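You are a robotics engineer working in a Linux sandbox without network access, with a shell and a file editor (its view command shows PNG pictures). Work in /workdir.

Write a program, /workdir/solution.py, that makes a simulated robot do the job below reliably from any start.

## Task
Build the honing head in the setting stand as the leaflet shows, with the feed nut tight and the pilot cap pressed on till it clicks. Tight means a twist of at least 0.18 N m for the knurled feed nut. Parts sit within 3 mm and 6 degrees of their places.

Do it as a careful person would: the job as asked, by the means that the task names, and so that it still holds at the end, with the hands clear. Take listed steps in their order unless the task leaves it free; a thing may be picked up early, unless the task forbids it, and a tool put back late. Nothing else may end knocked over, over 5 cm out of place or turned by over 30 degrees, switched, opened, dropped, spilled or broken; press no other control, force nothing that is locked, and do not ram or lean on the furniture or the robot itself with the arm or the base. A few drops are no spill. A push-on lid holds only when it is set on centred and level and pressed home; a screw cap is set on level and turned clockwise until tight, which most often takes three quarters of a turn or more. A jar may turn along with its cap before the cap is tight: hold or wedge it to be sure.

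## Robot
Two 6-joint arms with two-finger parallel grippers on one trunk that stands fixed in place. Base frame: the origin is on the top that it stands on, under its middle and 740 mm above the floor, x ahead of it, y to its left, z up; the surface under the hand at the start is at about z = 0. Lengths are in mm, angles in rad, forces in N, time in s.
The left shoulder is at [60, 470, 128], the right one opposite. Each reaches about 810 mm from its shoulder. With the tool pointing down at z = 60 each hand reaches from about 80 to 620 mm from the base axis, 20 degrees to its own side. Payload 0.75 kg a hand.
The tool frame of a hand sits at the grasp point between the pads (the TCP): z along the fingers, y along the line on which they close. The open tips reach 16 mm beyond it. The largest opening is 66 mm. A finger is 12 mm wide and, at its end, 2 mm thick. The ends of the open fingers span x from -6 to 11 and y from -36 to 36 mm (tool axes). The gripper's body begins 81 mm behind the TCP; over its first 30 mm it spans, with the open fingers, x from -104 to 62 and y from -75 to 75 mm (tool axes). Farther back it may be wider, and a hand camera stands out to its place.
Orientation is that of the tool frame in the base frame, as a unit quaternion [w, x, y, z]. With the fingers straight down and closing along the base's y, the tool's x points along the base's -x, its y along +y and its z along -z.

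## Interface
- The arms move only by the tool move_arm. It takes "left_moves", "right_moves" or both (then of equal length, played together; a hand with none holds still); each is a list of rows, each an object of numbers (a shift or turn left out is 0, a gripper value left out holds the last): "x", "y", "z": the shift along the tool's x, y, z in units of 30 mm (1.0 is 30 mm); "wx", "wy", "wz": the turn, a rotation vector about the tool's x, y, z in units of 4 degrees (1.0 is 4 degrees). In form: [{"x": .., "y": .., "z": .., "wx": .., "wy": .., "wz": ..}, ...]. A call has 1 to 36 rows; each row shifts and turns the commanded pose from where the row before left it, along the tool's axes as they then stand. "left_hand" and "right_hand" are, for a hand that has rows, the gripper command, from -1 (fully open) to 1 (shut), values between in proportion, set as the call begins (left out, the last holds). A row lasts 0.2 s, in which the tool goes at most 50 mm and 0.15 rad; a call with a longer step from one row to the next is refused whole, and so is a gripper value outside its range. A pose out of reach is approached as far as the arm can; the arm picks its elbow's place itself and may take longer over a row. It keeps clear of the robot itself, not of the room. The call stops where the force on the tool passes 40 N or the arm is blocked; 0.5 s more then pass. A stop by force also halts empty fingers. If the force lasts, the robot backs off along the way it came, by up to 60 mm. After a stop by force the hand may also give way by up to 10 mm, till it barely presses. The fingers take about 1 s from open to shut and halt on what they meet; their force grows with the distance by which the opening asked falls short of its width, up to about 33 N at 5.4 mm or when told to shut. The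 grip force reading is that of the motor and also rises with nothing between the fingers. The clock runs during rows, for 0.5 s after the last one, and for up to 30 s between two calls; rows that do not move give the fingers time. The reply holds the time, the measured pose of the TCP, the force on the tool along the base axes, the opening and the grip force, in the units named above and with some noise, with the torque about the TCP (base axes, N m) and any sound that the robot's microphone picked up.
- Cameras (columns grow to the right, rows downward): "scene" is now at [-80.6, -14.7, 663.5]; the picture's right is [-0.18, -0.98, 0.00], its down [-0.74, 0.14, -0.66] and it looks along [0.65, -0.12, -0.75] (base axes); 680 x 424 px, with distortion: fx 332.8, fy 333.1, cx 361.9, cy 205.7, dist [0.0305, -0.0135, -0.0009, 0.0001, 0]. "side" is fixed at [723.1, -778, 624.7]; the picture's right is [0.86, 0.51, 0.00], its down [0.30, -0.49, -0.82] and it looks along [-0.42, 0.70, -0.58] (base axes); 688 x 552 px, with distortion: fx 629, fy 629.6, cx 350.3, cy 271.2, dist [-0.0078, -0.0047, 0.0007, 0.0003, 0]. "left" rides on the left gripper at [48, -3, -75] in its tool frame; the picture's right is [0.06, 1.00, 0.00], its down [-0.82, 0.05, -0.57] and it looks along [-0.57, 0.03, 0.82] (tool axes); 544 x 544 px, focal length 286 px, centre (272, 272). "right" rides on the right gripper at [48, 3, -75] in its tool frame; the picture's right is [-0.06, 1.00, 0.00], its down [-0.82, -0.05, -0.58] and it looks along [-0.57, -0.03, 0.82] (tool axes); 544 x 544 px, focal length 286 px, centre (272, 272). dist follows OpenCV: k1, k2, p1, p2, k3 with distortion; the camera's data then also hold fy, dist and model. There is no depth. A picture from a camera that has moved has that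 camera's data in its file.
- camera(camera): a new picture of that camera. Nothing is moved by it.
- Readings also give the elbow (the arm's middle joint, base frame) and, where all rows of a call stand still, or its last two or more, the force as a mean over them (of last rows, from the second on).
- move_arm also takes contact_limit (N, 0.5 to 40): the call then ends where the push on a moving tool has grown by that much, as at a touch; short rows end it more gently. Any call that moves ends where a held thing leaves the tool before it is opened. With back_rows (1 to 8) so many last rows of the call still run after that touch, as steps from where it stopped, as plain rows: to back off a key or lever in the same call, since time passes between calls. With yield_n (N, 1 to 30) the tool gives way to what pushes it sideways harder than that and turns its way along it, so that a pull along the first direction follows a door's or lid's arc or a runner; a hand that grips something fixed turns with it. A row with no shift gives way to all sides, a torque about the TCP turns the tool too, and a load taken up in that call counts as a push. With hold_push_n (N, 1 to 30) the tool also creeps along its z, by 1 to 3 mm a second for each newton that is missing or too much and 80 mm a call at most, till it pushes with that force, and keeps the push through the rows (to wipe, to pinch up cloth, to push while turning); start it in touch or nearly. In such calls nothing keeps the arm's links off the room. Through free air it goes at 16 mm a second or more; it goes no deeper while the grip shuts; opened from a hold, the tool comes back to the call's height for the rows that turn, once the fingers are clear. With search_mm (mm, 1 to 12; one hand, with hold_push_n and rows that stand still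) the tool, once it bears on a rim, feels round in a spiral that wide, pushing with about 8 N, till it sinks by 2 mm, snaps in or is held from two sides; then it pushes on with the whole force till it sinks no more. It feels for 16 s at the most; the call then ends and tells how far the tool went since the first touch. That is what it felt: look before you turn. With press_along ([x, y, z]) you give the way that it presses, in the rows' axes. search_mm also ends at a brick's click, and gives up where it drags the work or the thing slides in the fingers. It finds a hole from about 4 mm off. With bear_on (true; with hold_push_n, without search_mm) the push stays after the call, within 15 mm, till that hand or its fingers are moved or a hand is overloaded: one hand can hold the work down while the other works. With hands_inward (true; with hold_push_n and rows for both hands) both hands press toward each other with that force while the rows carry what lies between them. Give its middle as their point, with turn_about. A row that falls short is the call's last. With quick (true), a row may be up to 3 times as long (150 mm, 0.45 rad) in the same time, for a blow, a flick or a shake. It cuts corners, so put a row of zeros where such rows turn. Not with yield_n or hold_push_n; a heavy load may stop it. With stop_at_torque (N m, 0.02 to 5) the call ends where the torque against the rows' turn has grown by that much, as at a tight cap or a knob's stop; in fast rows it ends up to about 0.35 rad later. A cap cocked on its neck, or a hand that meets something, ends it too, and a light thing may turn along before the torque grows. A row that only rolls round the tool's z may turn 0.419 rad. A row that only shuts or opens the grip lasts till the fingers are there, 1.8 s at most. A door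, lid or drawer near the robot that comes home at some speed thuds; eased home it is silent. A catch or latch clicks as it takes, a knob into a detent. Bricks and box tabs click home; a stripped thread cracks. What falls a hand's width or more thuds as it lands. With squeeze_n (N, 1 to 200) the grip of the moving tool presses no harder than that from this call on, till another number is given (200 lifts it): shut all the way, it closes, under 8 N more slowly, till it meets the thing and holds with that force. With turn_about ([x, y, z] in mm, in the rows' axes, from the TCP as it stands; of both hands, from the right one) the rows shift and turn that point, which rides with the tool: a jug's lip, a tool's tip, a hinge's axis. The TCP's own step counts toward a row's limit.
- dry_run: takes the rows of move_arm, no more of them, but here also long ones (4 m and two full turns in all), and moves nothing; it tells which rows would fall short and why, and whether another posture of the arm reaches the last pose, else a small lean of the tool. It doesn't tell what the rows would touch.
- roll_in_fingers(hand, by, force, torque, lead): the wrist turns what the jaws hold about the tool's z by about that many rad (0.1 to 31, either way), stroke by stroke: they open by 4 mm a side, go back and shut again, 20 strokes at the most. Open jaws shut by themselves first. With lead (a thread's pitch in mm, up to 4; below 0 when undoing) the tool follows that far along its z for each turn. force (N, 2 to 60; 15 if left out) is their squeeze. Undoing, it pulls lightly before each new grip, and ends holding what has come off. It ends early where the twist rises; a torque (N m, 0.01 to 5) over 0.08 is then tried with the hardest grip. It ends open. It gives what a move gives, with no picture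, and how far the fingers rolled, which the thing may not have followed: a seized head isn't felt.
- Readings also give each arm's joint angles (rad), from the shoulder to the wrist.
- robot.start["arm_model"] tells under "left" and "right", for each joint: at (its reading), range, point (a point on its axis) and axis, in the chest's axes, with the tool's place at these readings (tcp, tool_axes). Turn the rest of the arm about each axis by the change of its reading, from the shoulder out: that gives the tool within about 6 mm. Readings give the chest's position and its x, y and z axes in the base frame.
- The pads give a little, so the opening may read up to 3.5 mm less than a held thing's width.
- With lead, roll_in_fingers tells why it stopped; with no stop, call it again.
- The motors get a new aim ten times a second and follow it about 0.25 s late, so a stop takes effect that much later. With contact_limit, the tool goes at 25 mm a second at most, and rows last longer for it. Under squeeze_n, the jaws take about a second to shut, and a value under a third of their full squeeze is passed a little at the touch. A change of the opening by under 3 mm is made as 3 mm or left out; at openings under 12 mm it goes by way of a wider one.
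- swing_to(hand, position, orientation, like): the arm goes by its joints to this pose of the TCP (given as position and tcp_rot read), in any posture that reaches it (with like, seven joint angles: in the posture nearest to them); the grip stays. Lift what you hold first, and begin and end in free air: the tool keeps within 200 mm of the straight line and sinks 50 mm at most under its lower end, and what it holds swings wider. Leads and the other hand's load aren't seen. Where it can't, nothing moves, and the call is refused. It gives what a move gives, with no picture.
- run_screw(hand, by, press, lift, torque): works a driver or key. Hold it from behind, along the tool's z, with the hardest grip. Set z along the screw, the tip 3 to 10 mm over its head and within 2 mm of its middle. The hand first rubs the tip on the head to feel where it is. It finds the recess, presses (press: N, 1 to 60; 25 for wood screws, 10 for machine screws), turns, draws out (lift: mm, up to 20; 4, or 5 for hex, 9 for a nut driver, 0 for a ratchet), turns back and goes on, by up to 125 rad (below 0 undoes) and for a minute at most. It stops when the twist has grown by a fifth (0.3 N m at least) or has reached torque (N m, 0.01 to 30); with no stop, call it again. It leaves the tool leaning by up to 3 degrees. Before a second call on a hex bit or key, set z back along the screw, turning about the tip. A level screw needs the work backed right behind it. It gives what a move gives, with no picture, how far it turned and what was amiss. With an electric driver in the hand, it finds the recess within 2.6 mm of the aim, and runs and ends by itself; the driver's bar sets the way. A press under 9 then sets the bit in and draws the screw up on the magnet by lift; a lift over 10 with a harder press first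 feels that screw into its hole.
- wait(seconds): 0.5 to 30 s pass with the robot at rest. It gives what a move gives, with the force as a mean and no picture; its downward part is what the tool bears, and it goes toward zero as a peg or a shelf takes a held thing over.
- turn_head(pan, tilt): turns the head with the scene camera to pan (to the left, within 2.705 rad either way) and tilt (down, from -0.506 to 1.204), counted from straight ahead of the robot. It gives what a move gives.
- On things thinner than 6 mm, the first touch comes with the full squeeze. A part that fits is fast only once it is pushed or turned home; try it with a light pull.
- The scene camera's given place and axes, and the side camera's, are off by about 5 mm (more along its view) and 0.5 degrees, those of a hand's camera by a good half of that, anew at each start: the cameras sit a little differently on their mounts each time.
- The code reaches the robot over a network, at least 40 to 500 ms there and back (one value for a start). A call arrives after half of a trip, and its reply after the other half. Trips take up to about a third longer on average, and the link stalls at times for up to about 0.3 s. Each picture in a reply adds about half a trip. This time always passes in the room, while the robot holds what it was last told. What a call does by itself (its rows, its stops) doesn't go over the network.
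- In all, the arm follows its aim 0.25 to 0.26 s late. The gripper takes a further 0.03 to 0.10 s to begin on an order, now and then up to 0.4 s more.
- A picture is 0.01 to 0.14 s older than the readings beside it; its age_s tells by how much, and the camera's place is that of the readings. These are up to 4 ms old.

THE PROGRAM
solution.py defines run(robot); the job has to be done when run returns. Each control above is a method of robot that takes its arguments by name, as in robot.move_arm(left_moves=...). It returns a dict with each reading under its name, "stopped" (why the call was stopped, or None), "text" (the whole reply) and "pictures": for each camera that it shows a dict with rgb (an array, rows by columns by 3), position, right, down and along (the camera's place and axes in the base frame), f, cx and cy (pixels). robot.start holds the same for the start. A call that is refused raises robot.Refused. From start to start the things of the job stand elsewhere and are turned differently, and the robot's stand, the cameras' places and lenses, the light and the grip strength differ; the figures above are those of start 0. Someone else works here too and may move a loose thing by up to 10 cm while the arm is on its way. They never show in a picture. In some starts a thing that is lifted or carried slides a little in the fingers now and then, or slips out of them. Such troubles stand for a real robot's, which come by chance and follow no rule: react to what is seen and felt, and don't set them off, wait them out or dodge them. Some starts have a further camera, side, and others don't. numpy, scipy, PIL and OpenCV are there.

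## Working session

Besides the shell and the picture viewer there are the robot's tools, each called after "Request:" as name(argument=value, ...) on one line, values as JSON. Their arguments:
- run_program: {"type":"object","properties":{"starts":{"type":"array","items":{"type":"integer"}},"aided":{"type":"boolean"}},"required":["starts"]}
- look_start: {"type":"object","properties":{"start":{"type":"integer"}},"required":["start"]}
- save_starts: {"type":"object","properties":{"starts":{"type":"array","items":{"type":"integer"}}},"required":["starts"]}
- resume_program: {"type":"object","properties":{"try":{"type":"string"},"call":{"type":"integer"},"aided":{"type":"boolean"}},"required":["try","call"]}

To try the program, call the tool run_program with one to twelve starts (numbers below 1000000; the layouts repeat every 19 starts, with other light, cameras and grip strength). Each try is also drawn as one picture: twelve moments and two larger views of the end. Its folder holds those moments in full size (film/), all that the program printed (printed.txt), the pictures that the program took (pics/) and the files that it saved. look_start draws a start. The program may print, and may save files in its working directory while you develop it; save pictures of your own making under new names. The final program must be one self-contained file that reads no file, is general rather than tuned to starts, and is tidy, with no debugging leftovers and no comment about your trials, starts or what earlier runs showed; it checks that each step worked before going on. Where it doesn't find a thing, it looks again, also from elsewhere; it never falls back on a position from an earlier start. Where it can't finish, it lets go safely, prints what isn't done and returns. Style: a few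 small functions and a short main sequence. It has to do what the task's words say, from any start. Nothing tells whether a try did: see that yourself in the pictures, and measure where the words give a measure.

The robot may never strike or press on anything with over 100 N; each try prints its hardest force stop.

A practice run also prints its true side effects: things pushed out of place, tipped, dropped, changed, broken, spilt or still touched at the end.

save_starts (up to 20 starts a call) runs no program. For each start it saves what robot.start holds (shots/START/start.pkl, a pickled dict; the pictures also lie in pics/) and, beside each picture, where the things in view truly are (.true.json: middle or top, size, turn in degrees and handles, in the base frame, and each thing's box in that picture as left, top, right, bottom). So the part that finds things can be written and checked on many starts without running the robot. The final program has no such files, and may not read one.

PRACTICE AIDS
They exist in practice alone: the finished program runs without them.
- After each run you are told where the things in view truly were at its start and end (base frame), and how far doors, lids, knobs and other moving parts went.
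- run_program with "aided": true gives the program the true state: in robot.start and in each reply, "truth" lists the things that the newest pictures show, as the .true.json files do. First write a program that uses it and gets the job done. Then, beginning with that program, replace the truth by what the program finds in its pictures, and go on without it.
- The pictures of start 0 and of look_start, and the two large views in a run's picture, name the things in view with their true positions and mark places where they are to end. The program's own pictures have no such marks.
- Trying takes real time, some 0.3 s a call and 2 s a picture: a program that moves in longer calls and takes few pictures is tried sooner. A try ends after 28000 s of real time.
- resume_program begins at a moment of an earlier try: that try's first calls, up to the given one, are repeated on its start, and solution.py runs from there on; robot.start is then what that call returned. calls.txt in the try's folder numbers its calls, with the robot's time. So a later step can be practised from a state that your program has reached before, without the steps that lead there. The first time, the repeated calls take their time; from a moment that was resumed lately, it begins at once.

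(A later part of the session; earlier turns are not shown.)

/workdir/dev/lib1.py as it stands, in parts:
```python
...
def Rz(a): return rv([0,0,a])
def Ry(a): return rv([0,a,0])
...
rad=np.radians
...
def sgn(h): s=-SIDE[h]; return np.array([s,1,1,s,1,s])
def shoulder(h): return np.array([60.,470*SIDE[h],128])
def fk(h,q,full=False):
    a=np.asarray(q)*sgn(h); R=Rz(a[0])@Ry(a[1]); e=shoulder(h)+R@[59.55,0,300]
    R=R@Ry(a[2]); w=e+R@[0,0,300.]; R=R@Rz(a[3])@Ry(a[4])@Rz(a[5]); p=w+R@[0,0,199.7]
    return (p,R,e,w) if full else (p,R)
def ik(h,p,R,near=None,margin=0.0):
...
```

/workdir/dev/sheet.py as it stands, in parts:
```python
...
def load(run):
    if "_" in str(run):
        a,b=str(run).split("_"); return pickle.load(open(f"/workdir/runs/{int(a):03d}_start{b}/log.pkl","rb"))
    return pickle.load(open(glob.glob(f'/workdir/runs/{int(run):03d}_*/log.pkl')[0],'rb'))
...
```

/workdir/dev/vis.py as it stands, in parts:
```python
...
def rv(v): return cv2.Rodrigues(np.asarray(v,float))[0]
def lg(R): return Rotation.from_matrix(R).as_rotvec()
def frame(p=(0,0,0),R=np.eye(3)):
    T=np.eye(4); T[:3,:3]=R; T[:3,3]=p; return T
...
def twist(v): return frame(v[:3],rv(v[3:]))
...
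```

```bash
cd /workdir/dev; cat > k3.py <<'EOF'
import pickle,sys
from lib1 import *
from vis import frame,twist,inv,untwist
from scipy.optimize import least_squares
OFF=[[0,0,0],[0,0,0],[59.55,0,300],[0,0,200],[0,0,100],[0,0,104.7]]; AX=[2,1,1,2,1,2]
def grav(h,q):
    p,R,e,w=fk(h,q,True); a=q*sgn(h); u=np.array([np.cos(a[0]),np.sin(a[0]),0]); s=shoulder(h)
    c=[(s+e)/2,(e+w)/2,w+R@[-10,0,80]]; m=[0.8,1.0,0.9]; g=np.array([0,0,-9.81e-3])
    R3=Rz(a[0])@Ry(a[1]+a[2]); R4=R3@Rz(a[3]); ax=[None,Rz(a[0])[:,1],Rz(a[0])[:,1],R3[:,2],R4[:,1],R[:,2]]; pt=[None,s,e,w,w,w]; first=[0,0,1,2,2,2]
    return np.array([0]+[sum(np.cross(c[k]-pt[j],m[k]*g)@ax[j] for k in range(first[j],3)) for j in range(1,6)])
def model(h,q,tq,P):
    a=q*sgn(h); a=a+rad(P['off']+P['sag']*tq+P['play']*np.tanh(tq/0.05)+P['gain']*a+P['sin']*np.sin(a)+P['cos']*np.cos(a))
    T=frame(shoulder(h))
    for j in range(6):
        T=T@frame(OFF[j])@twist(np.r_[P['lin'][3*j:3*j+3],rad(P['ang'][3*j:3*j+3])])@frame(R=rv(np.eye(3)[AX[j]]*a[j]))
    return T@frame([0,0,95])@twist(np.r_[P['tl'],rad(P['ta'])])
SZ=dict(off=6,sag=6,play=6,gain=6,sin=6,cos=6,lin=18,ang=18,tl=3,ta=3,st=2)
SD=dict(off=2,sag=1,play=0.5,gain=1,sin=1,cos=1,lin=2,ang=0.5,tl=1,ta=0.3,st=20)
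def run(name,h,use,show=True):
    D=[o for o in pickle.load(open(f'kin_{name}.pkl','rb')) if o['h']==h and o['sc']>0.47]
    for o in D: o['qr']=ik(h,o['Tr'][:3,3],o['Tr'][:3,:3],o['q']); o['tq']=grav(h,o['qr'])
    def unpack(x):
        P={k:np.zeros(n) for k,n in SZ.items()}; i=0
        for k in use: P[k]=x[i:i+SZ[k]]*SD[k]; i+=SZ[k]
        return P
    def errs(x):
        P=unpack(x); E=[]
        for o in D:
            T=model(h,o['qr'],o['tq'],P); Tt=o['Tt']
            E.append(np.r_[Tt[:3,3]+(np.r_[P['st'],0] if o['name']=='stand' else 0)-T[:3,3],np.degrees(lg(Tt[:3,:3]@T[:3,:3].T))])
        return np.array(E)
    s=least_squares(lambda x:np.r_[(errs(x)/[.5,.5,.5,.2,.2,.2]).ravel(),x],np.zeros(sum(SZ[k] for k in use)),loss='soft_l1',max_nfev=12)
    E=errs(s.x); print(name,h,use,'rms',1.48*np.median(abs(E),0))
    if show:
        for k in use: print('     ',k,unpack(s.x)[k])
    return E,D
if __name__=='__main__':
  for name in('7_0','7_12'):
    for h in('right','left'):
        run(name,h,['off','st'],False); run(name,h,['off','sag','st'],True); run(name,h,['off','sag','play','st'],False); run(name,h,['off','sag','gain','st'],False);  run(name,h,['off','sag','lin','ang','st'],False)
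EOF
time python3 k3.py
```

```text
7_0 right ['off', 'st'] rms [1.59 1.09 0.99 0.22 0.45 0.08]
7_0 right ['off', 'sag', 'st'] rms [1.29 1.22 0.83 0.31 0.41 0.09]
      off [-0.58  0.2   0.4   1.6  -2.07 -1.9 ]
      sag [-0.   -0.02 -0.04 -0.69 -0.68 -0.06]
      st [28.27  1.21]
7_0 right ['off', 'sag', 'play', 'st'] rms [1.22 1.11 0.85 0.3  0.45 0.1 ]
7_0 right ['off', 'sag', 'gain', 'st'] rms [1.05 0.85 0.8  0.28 0.56 0.08]
7_0 right ['off', 'sag', 'lin', 'ang', 'st'] rms [1.08 1.08 0.57 0.17 0.44 0.06]
7_0 left ['off', 'st'] rms [0.4  0.65 2.44 0.33 0.31 0.19]
7_0 left ['off', 'sag', 'st'] rms [0.51 0.58 1.51 0.34 0.27 0.07]
      off [ 0.1  -0.52 -0.36  0.07 -0.09 -2.36]
      sag [-0.    0.09  0.05 -0.03 -0.09  0.  ]
      st [21.15 -1.95]
7_0 left ['off', 'sag', 'play', 'st'] rms [0.36 0.57 1.46 0.32 0.22 0.06]
7_0 left ['off', 'sag', 'gain', 'st'] rms [0.52 0.54 1.58 0.33 0.27 0.06]
7_0 left ['off', 'sag', 'lin', 'ang', 'st'] rms [0.42 0.29 0.42 0.2  0.18 0.13]
7_12 right ['off', 'st'] rms [1.45 0.6  0.92 0.12 0.21 0.11]
7_12 right ['off', 'sag', 'st'] rms [1.34 0.51 0.86 0.09 0.41 0.1 ]
      off [ 0.41  0.01  0.24 -2.94 -1.49 -1.97]
      sag [-0.    0.04  0.01  0.01 -0.49 -0.  ]
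      st [28.96 -4.9 ]
7_12 right ['off', 'sag', 'play', 'st'] rms [1.39 0.49 0.87 0.08 0.2  0.12]
7_12 right ['off', 'sag', 'gain', 'st'] rms [1.13 0.41 0.86 0.08 0.25 0.06]
7_12 right ['off', 'sag', 'lin', 'ang', 'st'] rms [0.78 0.37 0.33 0.09 0.17 0.07]
7_12 left ['off', 'st'] rms [0.72 0.64 1.38 0.2  0.3  0.12]
7_12 left ['off', 'sag', 'st'] rms [0.56 0.66 1.6  0.25 0.35 0.16]
      off [-0.62  0.6  -4.9   2.35  0.61 -0.17]
      sag [-0.    0.02  1.06  0.18  0.18  0.5 ]
      st [20.45  0.84]
7_12 left ['off', 'sag', 'play', 'st'] rms [0.57 0.58 1.57 0.25 0.33 0.13]
7_12 left ['off', 'sag', 'gain', 'st'] rms [0.66 0.64 1.55 0.22 0.27 0.18]
7_12 left ['off', 'sag', 'lin', 'ang', 'st'] rms [0.62 0.34 1.21 0.16 0.23 0.11]
real	0m36.417s
user	0m40.604s
sys	0m0.028s
```

```bash
cd /workdir/dev; cat > k4.py <<'EOF'
from k3 import *
import k3
k3.SD['lin']=4
for name,h in(('7_0','right'),('7_12','right')):
    E,D=run(name,h,['off','sag','lin','ang','st'])
    rows=[]
    for e,o in zip(E,D):
        R=o['Tr'][:3,:3]; a=o['qr']*sgn(h); R3=Rz(a[0])@Ry(a[1]+a[2]); R4=R3@Rz(a[3]); A=np.c_[R3[:,2],R4[:,1],R[:,2]]
        rows.append(np.r_[o['tq'][3:]*[1,1,10],o['qr'][3:],e[:3],np.linalg.solve(A,e[3:]),o['sc']])
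    rows=np.array(rows); 
    if name=='7_0': print(rows[np.argsort(rows[:,1])])
EOF
python3 k4.py
```

```text
7_0 right ['off', 'sag', 'lin', 'ang', 'st'] rms [0.72 0.8  0.52 0.17 0.42 0.06]
      off [-0.38 -0.03  0.44  1.48 -1.58 -1.6 ]
      sag [ 0.   -0.02 -0.17 -0.32  0.04 -0.  ]
      lin [-0.7   0.26 -3.54 -4.18 -0.22 -3.54 -1.01 -0.23 -3.4   0.53 -0.23 -2.82 -1.83  0.34 -2.82  0.25  0.34 -6.55]
      ang [-0.44  0.03 -0.02  0.4  -0.   -0.02 -0.02  0.03  0.26  0.31 -0.    0.09 -0.09 -0.09  0.09  0.33 -0.1  -0.09]
      st [19.02 -6.58]
[[ 0.47 -0.18 -0.03 -0.64  1.49  1.89 -1.95  0.73  1.86 -0.01  0.24  0.11  0.69]
 [-0.31 -0.17  0.02  0.34  1.7  -2.01  0.03  0.35 -0.29 -0.17  0.12 -0.    0.58]
 [ 0.19 -0.13 -0.02 -0.16  1.63  2.09 -0.08 -0.31 -0.13 -0.01  0.18  0.01  0.5 ]
 [-0.13 -0.12  0.02  0.1   1.89 -2.22 -0.26 -1.4  -7.02  1.39 -0.    0.43  0.48]
 [-0.2  -0.11  0.03  0.18  1.75 -1.95 -0.45  0.76  0.92 -0.45 -0.08 -0.08  0.67]
 [ 0.06 -0.1  -0.01 -0.02  1.74  2.49 -0.56 -0.04  0.02 -0.05  0.01 -0.    0.57]
 [-0.2  -0.1   0.03  0.17  1.76 -1.93 -0.36  0.47  0.11 -0.37 -0.09 -0.06  0.68]
 [-0.23 -0.1   0.03  0.22  1.69 -1.88 -0.15  0.06  0.72 -0.52 -0.18  0.03  0.62]
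 [-0.2  -0.1   0.02  0.18  1.75 -1.94 -0.89  0.78  0.21 -0.41 -0.15 -0.03  0.68]
 [-0.2  -0.1   0.02  0.18  1.75 -1.94 -0.54  0.62  0.63 -0.41 -0.1  -0.05  0.67]
 [ 0.12 -0.1  -0.02 -0.06  1.65  2.14  0.51 -0.59  0.78  0.29  0.07  0.    0.66]
 [ 0.12 -0.09 -0.02 -0.06  1.65  2.14  0.51 -0.67  0.69  0.33  0.08  0.    0.64]
 [ 0.11 -0.09 -0.01 -0.06  1.64  2.15  0.49 -0.68  0.54  0.31  0.11  0.01  0.65]
 [ 0.05 -0.08  0.02 -0.16  1.92 -0.73  1.52 -2.   -6.93  1.05 -0.93 -0.01  0.5 ]
 [ 0.11 -0.08 -0.01 -0.06  1.65  2.14  0.46 -0.71  0.67  0.3   0.09  0.02  0.65]
 [-0.38 -0.08  0.03  0.45  1.53 -1.73 -0.06  0.1  -0.09 -0.15 -0.24  0.01  0.65]
 [-0.38 -0.08  0.03  0.45  1.53 -1.72 -0.25  0.16  0.02 -0.14 -0.2  -0.01  0.66]
 [-0.38 -0.07  0.02  0.45  1.52 -1.73 -0.37 -0.02  0.16 -0.18 -0.26 -0.01  0.67]
 [ 0.03 -0.07  0.01 -0.1   2.   -0.46  1.63 -0.02  0.29  0.24  0.12  0.07  0.61]
 [-0.38 -0.06  0.01  0.45  1.53 -1.72 -0.27  0.14  0.3  -0.17 -0.23 -0.    0.67]
 [ 0.   -0.06 -0.   -0.01  1.83 -0.05  0.65  0.37 -0.67 -0.25  0.1  -0.04  0.65]
 [ 0.02 -0.05  0.03 -0.14  2.03 -0.91  1.55 -4.47 -5.63  1.59 -1.23  0.59  0.54]
 [ 0.12 -0.04  0.03 -0.29  1.5  -1.42 -0.65  0.54 -0.44 -0.33 -0.07 -0.03  0.59]
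 [ 0.12 -0.04  0.03 -0.29  1.5  -1.42 -0.58  0.47 -0.05 -0.29 -0.08 -0.    0.6 ]
 [ 0.12 -0.04  0.02 -0.3   1.49 -1.41 -0.35  0.63 -0.27 -0.23 -0.02 -0.    0.62]
 [-0.04 -0.03 -0.03  0.18  1.75  1.28  0.14 -0.06  0.25  0.17  0.17  0.03  0.66]
 [ 0.12 -0.03  0.01 -0.3   1.5  -1.42 -0.21  0.54 -0.35 -0.29 -0.05 -0.06  0.59]
 [ 0.02 -0.03 -0.02  0.1   1.68  1.82  1.11 -0.65  0.72  0.35  0.17  0.02  0.64]
 [-0.   -0.02  0.02 -0.08  1.57 -2.42 -1.73  0.05  0.54 -0.46 -0.58 -0.13  0.57]
 [-0.01 -0.02 -0.01  0.11  1.64  0.85  0.76 -0.77 -1.37  0.23 -0.03 -0.1   0.6 ]
 [-0.18 -0.02 -0.03  0.38  1.55  1.58  0.93 -0.21 -0.89  0.33  0.21 -0.02  0.62]
 [-0.07 -0.02 -0.02  0.23  1.47  1.52  0.66 -0.15 -0.63  0.23  0.25  0.07  0.7 ]
 [ 0.05 -0.    0.02 -0.2   1.75 -1.83  2.32 -5.48 -8.41  2.02 -0.98  0.72  0.53]
 [-0.04  0.04  0.01 -0.02  1.71 -0.66 -2.93  3.06  4.27 -1.65  0.28 -0.11  0.58]
 [ 0.22  0.05 -0.03 -0.19  1.52  1.27 -3.25  0.82  0.19 -0.38 -0.06 -0.03  0.67]
 [-0.29  0.06  0.02  0.32  1.33 -1.3   0.28  0.72 -6.24  1.03 -0.21  0.15  0.48]
 [-0.22  0.1   0.02  0.21  1.47 -1.09  0.41 -0.32 -0.13  0.03 -0.16 -0.06  0.61]
 [ 0.32  0.1  -0.01 -0.68  0.79  1.34  0.49  0.89  0.16  0.02  0.01  0.01  0.6 ]
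 [ 0.2   0.13 -0.02 -0.21  1.28  0.96  0.01  2.07 -7.31 -0.89 -0.65  0.54  0.47]
 [ 0.18  0.13 -0.02 -0.17  1.34  0.89 -2.09  0.43 -0.15 -0.25 -0.11  0.07  0.64]
 [ 0.07  0.2  -0.01 -0.08  1.05  0.35  0.26  0.28 -0.16  0.2   0.15 -0.12  0.65]
 [ 0.07  0.2  -0.01 -0.08  1.05  0.35  0.24  0.52 -0.26  0.17  0.18 -0.11  0.63]
 [ 0.07  0.2  -0.01 -0.08  1.05  0.36  0.04  0.31 -0.04  0.13  0.2  -0.07  0.66]
 [ 0.07  0.21 -0.   -0.08  1.06  0.36  0.04  0.58  0.28  0.07  0.3  -0.04  0.63]
 [-0.25  0.3   0.01  0.48  0.78 -0.86 -0.43 -0.05  0.22  0.3  -0.13 -0.24  0.62]]
7_12 right ['off', 'sag', 'lin', 'ang', 'st'] rms [0.78 0.32 0.26 0.1  0.13 0.07]
      off [ 0.44 -0.21 -0.07 -2.32 -1.09 -1.56]
      sag [ 0.    0.05  0.03 -0.08 -0.23  0.  ]
      lin [-1.01  0.23 -1.65 -0.58 -0.97 -1.65 -0.3  -0.97 -0.94  0.69 -0.97 -0.51 -1.17  0.86 -0.51  0.07  0.86 -1.33]
      ang [-0.22 -0.33  0.03 -0.12 -0.01  0.03 -0.01 -0.    0.1  -0.11 -0.04 -0.14 -0.02 -0.07 -0.14  0.08 -0.07 -0.1 ]
      st [25.72 -5.76]
```

```bash
cd /workdir/dev; sed -i "s/o\['sc'\]>0.47/o['sc']>(0.555 if name=='7_0' or h=='right' else 0.47)/" k3.py; cat > k4.py <<'EOF'
from k3 import *
import k3
k3.SD['ta']=0.6; k3.SD['tl']=3; k3.SD['z']=3
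for name,h in(('7_0','right'),('7_12','right'),('7_0','left'),('7_12','left')):
    run(name,h,['off','tl','ta','st'])
    run(name,h,['off','tl','ta','sag','play','st'],False)
    run(name,h,['off','tl','ta','gain','st'],False)
    run(name,h,['off','tl','ta','lin','st'],False)
    run(name,h,['off','tl','ta','sag','play','lin','ang','st'],name=='7_0' and h=='right')
EOF
python3 k4.py
```

```text
7_0 right ['off', 'tl', 'ta', 'st'] rms [0.46 0.27 0.44 0.13 0.17 0.1 ]
      off [-0.55 -0.07  0.35  1.54 -2.12 -1.77]
      tl [-1.41 -0.2   0.45]
      ta [ 0.13  0.22 -0.12]
      st [28.1   1.25]
7_0 right ['off', 'tl', 'ta', 'sag', 'play', 'st'] rms [0.54 0.44 0.41 0.16 0.09 0.09]
7_0 right ['off', 'tl', 'ta', 'gain', 'st'] rms [0.47 0.28 0.45 0.12 0.16 0.05]
7_0 right ['off', 'tl', 'ta', 'lin', 'st'] rms [0.49 0.26 0.29 0.13 0.15 0.05]
7_0 right ['off', 'tl', 'ta', 'sag', 'play', 'lin', 'ang', 'st'] rms [0.58 0.46 0.39 0.19 0.11 0.05]
      off [-0.54  0.02 -0.03  1.34 -1.61 -1.57]
      tl [-1.57 -0.21 -0.04]
      ta [ 0.15  0.2  -0.14]
      sag [ 0.   -0.    0.04  0.06  0.04 -0.  ]
      play [-0.    0.   -0.   -0.01  0.08 -0.01]
      lin [-0.28 -0.01 -0.48 -0.03 -0.2  -0.48 -0.03 -0.2  -0.2   0.35 -0.2   0.02  0.03 -0.04  0.02 -0.08 -0.04 -0.02]
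      ang [-0.08 -0.15 -0.03  0.08  0.   -0.03 -0.01 -0.    0.03 -0.02 -0.08  0.08 -0.07 -0.1   0.08 -0.03 -0.09 -0.1 ]
      st [28.64  0.52]
7_12 right ['off', 'tl', 'ta', 'st'] rms [0.72 0.31 0.73 0.12 0.22 0.12]
      off [ 0.86  0.4   0.18 -3.09 -1.6  -1.39]
      tl [-0.99  0.45 -0.41]
      ta [ 0.06 -0.   -0.11]
      st [26.86 -2.52]
7_12 right ['off', 'tl', 'ta', 'sag', 'play', 'st'] rms [1.38 1.75 0.78 0.36 3.25 0.21]
7_12 right ['off', 'tl', 'ta', 'gain', 'st'] rms [0.67 0.24 0.74 0.13 0.18 0.09]
7_12 right ['off', 'tl', 'ta', 'lin', 'st'] rms [0.83 0.32 0.75 0.13 0.25 0.07]
7_12 right ['off', 'tl', 'ta', 'sag', 'play', 'lin', 'ang', 'st'] rms [1.4  1.8  0.81 0.29 2.74 0.12]
7_0 left ['off', 'tl', 'ta', 'st'] rms [0.55 0.63 2.73 0.28 0.3  1.32]
      off [ 0.08  0.02  0.2  -0.56 -0.06 -1.09]
      tl [-0.01 -0.42  0.23]
      ta [-0.01 -0.05 -0.1 ]
      st [18.13 -2.71]
7_0 left ['off', 'tl', 'ta', 'sag', 'play', 'st'] rms [0.35 0.36 0.29 0.57 0.32 0.22]
7_0 left ['off', 'tl', 'ta', 'gain', 'st'] rms [0.38 0.41 1.12 0.33 0.22 0.49]
7_0 left ['off', 'tl', 'ta', 'lin', 'st'] rms [0.57 0.53 2.37 0.24 0.36 1.29]
7_0 left ['off', 'tl', 'ta', 'sag', 'play', 'lin', 'ang', 'st'] rms [0.23 0.12 0.26 0.42 0.26 0.16]
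7_12 left ['off', 'tl', 'ta', 'st'] rms [0.72 0.49 1.7  0.09 0.27 0.11]
      off [-0.63  0.81 -0.5   2.43  0.38 -0.14]
      tl [-0.39 -0.35 -1.38]
      ta [ 0.21  0.1  -0.01]
      st [20.64  0.08]
7_12 left ['off', 'tl', 'ta', 'sag', 'play', 'st'] rms [0.8  0.41 1.47 0.12 0.23 0.11]
7_12 left ['off', 'tl', 'ta', 'gain', 'st'] rms [0.78 0.49 1.65 0.1  0.24 0.2 ]
7_12 left ['off', 'tl', 'ta', 'lin', 'st'] rms [0.57 0.22 1.65 0.1  0.29 0.09]
7_12 left ['off', 'tl', 'ta', 'sag', 'play', 'lin', 'ang', 'st'] rms [0.65 0.28 1.23 0.11 0.19 0.11]
```

```bash
cd /workdir; ls; ls dev; cat layouts.txt | head -80
```

```text
dev
layouts.txt
pics
runs
shots
solution.py
start0
crop.py
e1.py
e2.py
e3.py
e4.py
e5.py
g1.py
g2.py
g3.py
g4.py
g5.py
g6.py
geo.py
k1.py
k2.py
k3.py
k4.py
kin.py
kin_7_0.pkl
kin_7_12.pkl
lib0.py
lib1.py
pnp.py
sheet.py
vis.py
--- 0 ['scene', 'right', 'left', 'side'] [342.0, 86.3, 221.8] [322.7, -143.8, 263.8] [-0.183, 0.846] [-0.0, -0.2, 127.9] (424, 680, 3) 332.8 [-80.6 -14.7 663.5] (544, 544, 3) 285.7
    expander cone [523.0, -49.0, 25.0] [17.0, 17.0, 50.0] -18.0 0
    feed spring [207.0, -298.0, 9.0] [16.0, 16.0, 18.0] 45.0 0
    head body [505.0, 241.0, 78.0] [42.0, 42.0, 156.0] 127.0 0
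    honing stone [340.0, 65.0, 37.0] [12.0, 12.0, 62.0] 180.0 0
    honing stone [340.0, 115.0, 37.0] [12.0, 12.0, 62.0] 180.0 0
    honing stone [340.0, 165.0, 37.0] [12.0, 12.0, 62.0] 180.0 0
    honing stone [340.0, 215.0, 37.0] [12.0, 12.0, 62.0] 180.0 0
    knurled feed nut [275.0, -502.0, 7.0] [32.0, 32.0, 14.0] 81.0 0
    leaflet [688.0, -166.0, 133.0] [420.0, 193.0, 265.0] -96.0 0
    pilot cap [533.0, -90.0, 9.0] [18.0, 18.0, 18.0] 147.0 0
    retaining cup [201.0, -192.0, 8.0] [45.0, 45.0, 16.0] 164.0 0
    thrust washer [450.0, -400.0, 21.0] [26.0, 26.0, 6.0] -90.0 0
--- 1 ['scene', 'right', 'left', 'side'] [396.6, 468.6, 276.7] [324.0, -416.2, 282.9] [-0.236, 0.937] [0.1, -0.0, 128.0] (424, 680, 3) 312.1 [-86.6 -17.6 656.4] (544, 544, 3) 285.7
    expander cone [235.0, -248.0, 25.0] [17.0, 17.0, 50.0] 168.0 0
    feed spring [443.0, -166.0, 9.0] [16.0, 16.0, 18.0] -167.0 0
    head body [193.0, 107.0, 78.0] [42.0, 42.0, 156.0] 30.0 0
    honing stone [240.0, 65.0, 37.0] [12.0, 12.0, 62.0] 180.0 0
    honing stone [240.0, 115.0, 37.0] [12.0, 12.0, 62.0] 180.0 0
    honing stone [240.0, 165.0, 37.0] [12.0, 12.0, 62.0] 180.0 0
    honing stone [240.0, 215.0, 37.0] [12.0, 12.0, 62.0] 180.0 0
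    knurled feed nut [380.0, -31.0, 7.0] [32.0, 32.0, 14.0] 164.0 0
    pilot cap [308.0, -214.0, 9.0] [18.0, 18.0, 18.0] -18.0 0
    retaining cup [203.0, -517.0, 8.0] [45.0, 45.0, 16.0] -85.0 0
    thrust washer [350.0, -400.0, 21.0] [26.0, 26.0, 6.0] -90.0 0
--- 2 ['scene', 'right', 'left', 'side'] [349.3, 45.0, 220.8] [347.4, -231.8, 223.1] [-0.148, 1.065] [0.1, -0.2, 128.0] (424, 680, 3) 316.4 [-93.5 -10.  647.4] (544, 544, 3) 285.7
    expander cone [78.0, -70.0, 25.0] [17.0, 17.0, 50.0] -31.0 0
    feed spring [225.0, -166.0, 9.0] [16.0, 16.0, 18.0] 53.0 0
    head body [126.0, 300.0, 78.0] [42.0, 42.0, 156.0] -11.0 0
    honing stone [190.0, 115.0, 37.0] [12.0, 12.0, 62.0] 180.0 0
    honing stone [190.0, 165.0, 37.0] [12.0, 12.0, 62.0] 180.0 0
    honing stone [190.0, 215.0, 37.0] [12.0, 12.0, 62.0] 180.0 0
    honing stone [190.0, 265.0, 37.0] [12.0, 12.0, 62.0] 180.0 0
    knurled feed nut [357.0, -282.0, 7.0] [32.0, 32.0, 14.0] -20.0 0
    leaflet [528.0, -55.0, 133.0] [420.0, 193.0, 265.0] -85.0 0
    pilot cap [4.0, -237.0, 9.0] [18.0, 18.0, 18.0] 8.0 0
    retaining cup [188.0, -344.0, 8.0] [45.0, 45.0, 16.0] -163.0 0
    thrust washer [300.0, -350.0, 21.0] [26.0, 26.0, 6.0] -90.0 0
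--- 3 ['scene', 'right', 'left', 'side'] [394.0, 469.2, 201.9] [342.6, -453.2, 313.0] [-0.36, 1.066] [-0.0, -0.1, 128.1] (424, 680, 3) 352.7 [-97.2 -23.7 647.2] (544, 544, 3) 285.7
    expander cone [198.0, -90.0, 25.0] [17.0, 17.0, 50.0] 9.0 0
    feed spring [185.0, -411.0, 9.0] [16.0, 16.0, 18.0] 163.0 0
    head body [315.0, 79.0, 78.0] [42.0, 42.0, 156.0] -14.0 0
    honing stone [240.0, 15.0, 37.0] [12.0, 12.0, 62.0] -180.0 0
    honing stone [240.0, 65.0, 37.0] [12.0, 12.0, 62.0] -180.0 0
    honing stone [240.0, 115.0, 37.0] [12.0, 12.0, 62.0] -180.0 0
    honing stone [240.0, 165.0, 37.0] [12.0, 12.0, 62.0] -180.0 0
    knurled feed nut [192.0, -148.0, 7.0] [32.0, 32.0, 14.0] 176.0 0
    leaflet [554.0, -248.0, 133.0] [420.0, 193.0, 265.0] -91.0 0
    pilot cap [285.0, -461.0, 9.0] [18.0, 18.0, 18.0] 17.0 0
    retaining cup [309.0, -52.0, 8.0] [45.0, 45.0, 16.0] 174.0 0
    thrust washer [350.0, -450.0, 21.0] [26.0, 26.0, 6.0] -90.0 0
--- 4 ['scene', 'right', 'left', 'side'] [337.8, 104.9, 247.8] [395.3, -469.0, 240.9] [-0.304, 1.201] [0.1, 0.0, 128.0] (424, 680, 3) 279.5 [-105.4  -17.1  638.8] (544, 544, 3) 285.7
    expander cone [49.0, -351.0, 25.0] [17.0, 17.0, 50.0] -1.0 0
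    feed spring [161.0, -79.0, 9.0] [16.0, 16.0, 18.0] 65.0 0
    head body [96.0, -14.0, 78.0] [42.0, 42.0, 156.0] -129.0 0
    honing stone [190.0, 115.0, 37.0] [12.0, 12.0, 62.0] 180.0 0
    honing stone [190.0, 165.0, 37.0] [12.0, 12.0, 62.0] 180.0 0
    honing stone [190.0, 215.0, 37.0] [12.0, 12.0, 62.0] 180.0 0
    honing stone [190.0, 265.0, 37.0] [12.0, 12.0, 62.0] 180.0 0
    knurled feed nut [233.0, -373.0, 7.0] [32.0, 32.0, 14.0] 135.0 0
    leaflet [483.0, -57.0, 133.0] [420.0, 193.0, 265.0] -87.0 0
    pilot cap [154.0, -150.0, 9.0] [18.0, 18.0, 18.0] 46.0 0
    retaining cup [292.0, 27.0, 8.0] [45.0, 45.0, 16.0] -114.0 0
    thrust washer [300.0, -350.0, 21.0] [26.0, 26.0, 6.0] -90.0 0
--- 5 ['scene', 'right', 'left', 'side'] [341.9, 86.6, 220.8] [348.1, -230.5, 223.4] [0.019, 1.093] [0.2, -0.0, 127.9] (424, 680, 3) 327.0 [-94.8   1.3 645.4] (544, 544, 3) 285.7
    expander cone [366.0, -74.0, 25.0] [17.0, 17.0, 50.0] 166.0 0
    feed spring [364.0, -35.0, 9.0] [16.0, 16.0, 18.0] 174.0 0
    head body [307.0, -78.0, 78.0] [42.0, 42.0, 156.0] -124.0 0
    honing stone [190.0, 115.0, 37.0] [12.0, 12.0, 62.0] 180.0 0
    honing stone [190.0, 165.0, 37.0] [12.0, 12.0, 62.0] 180.0 0
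    honing stone [190.0, 215.0, 37.0] [12.0, 12.0, 62.0] 180.0 0
    honing stone [190.0, 265.0, 37.0] [12.0, 12.0, 62.0] 180.0 0
    knurled feed nut [41.0, -217.0, 7.0] [32.0, 32.0, 14.0] -67.0 0
    leaflet [539.0, -82.0, 133.0] [420.0, 193.0, 265.0] -95.0 0
    pilot cap [372.0, -196.0, 9.0] [18.0, 18.0, 18.0] -164.0 0
    retaining cup [101.0, -150.0, 8.0] [45.0, 45.0, 16.0] 19.0 0
    thrust washer [301.0, -290.0, 16.0] [26.0, 26.0, 6.0] -90.0 37
--- 6 ['scene', 'right', 'left', 'side'] [287.7, -1.1, 220.0] [385.4, -362.8, 264.5] [-0.284, 1.056] [0.2, -0.1, 127.9] (424, 680, 3) 331.3 [-94.9 -19.1 647.8] (544, 544, 3) 285.7
    expander cone [361.0, -22.0, 25.0] [17.0, 17.0, 50.0] 8.0 0
    feed spring [469.0, -240.0, 9.0] [16.0, 16.0, 18.0] -51.0 0
```

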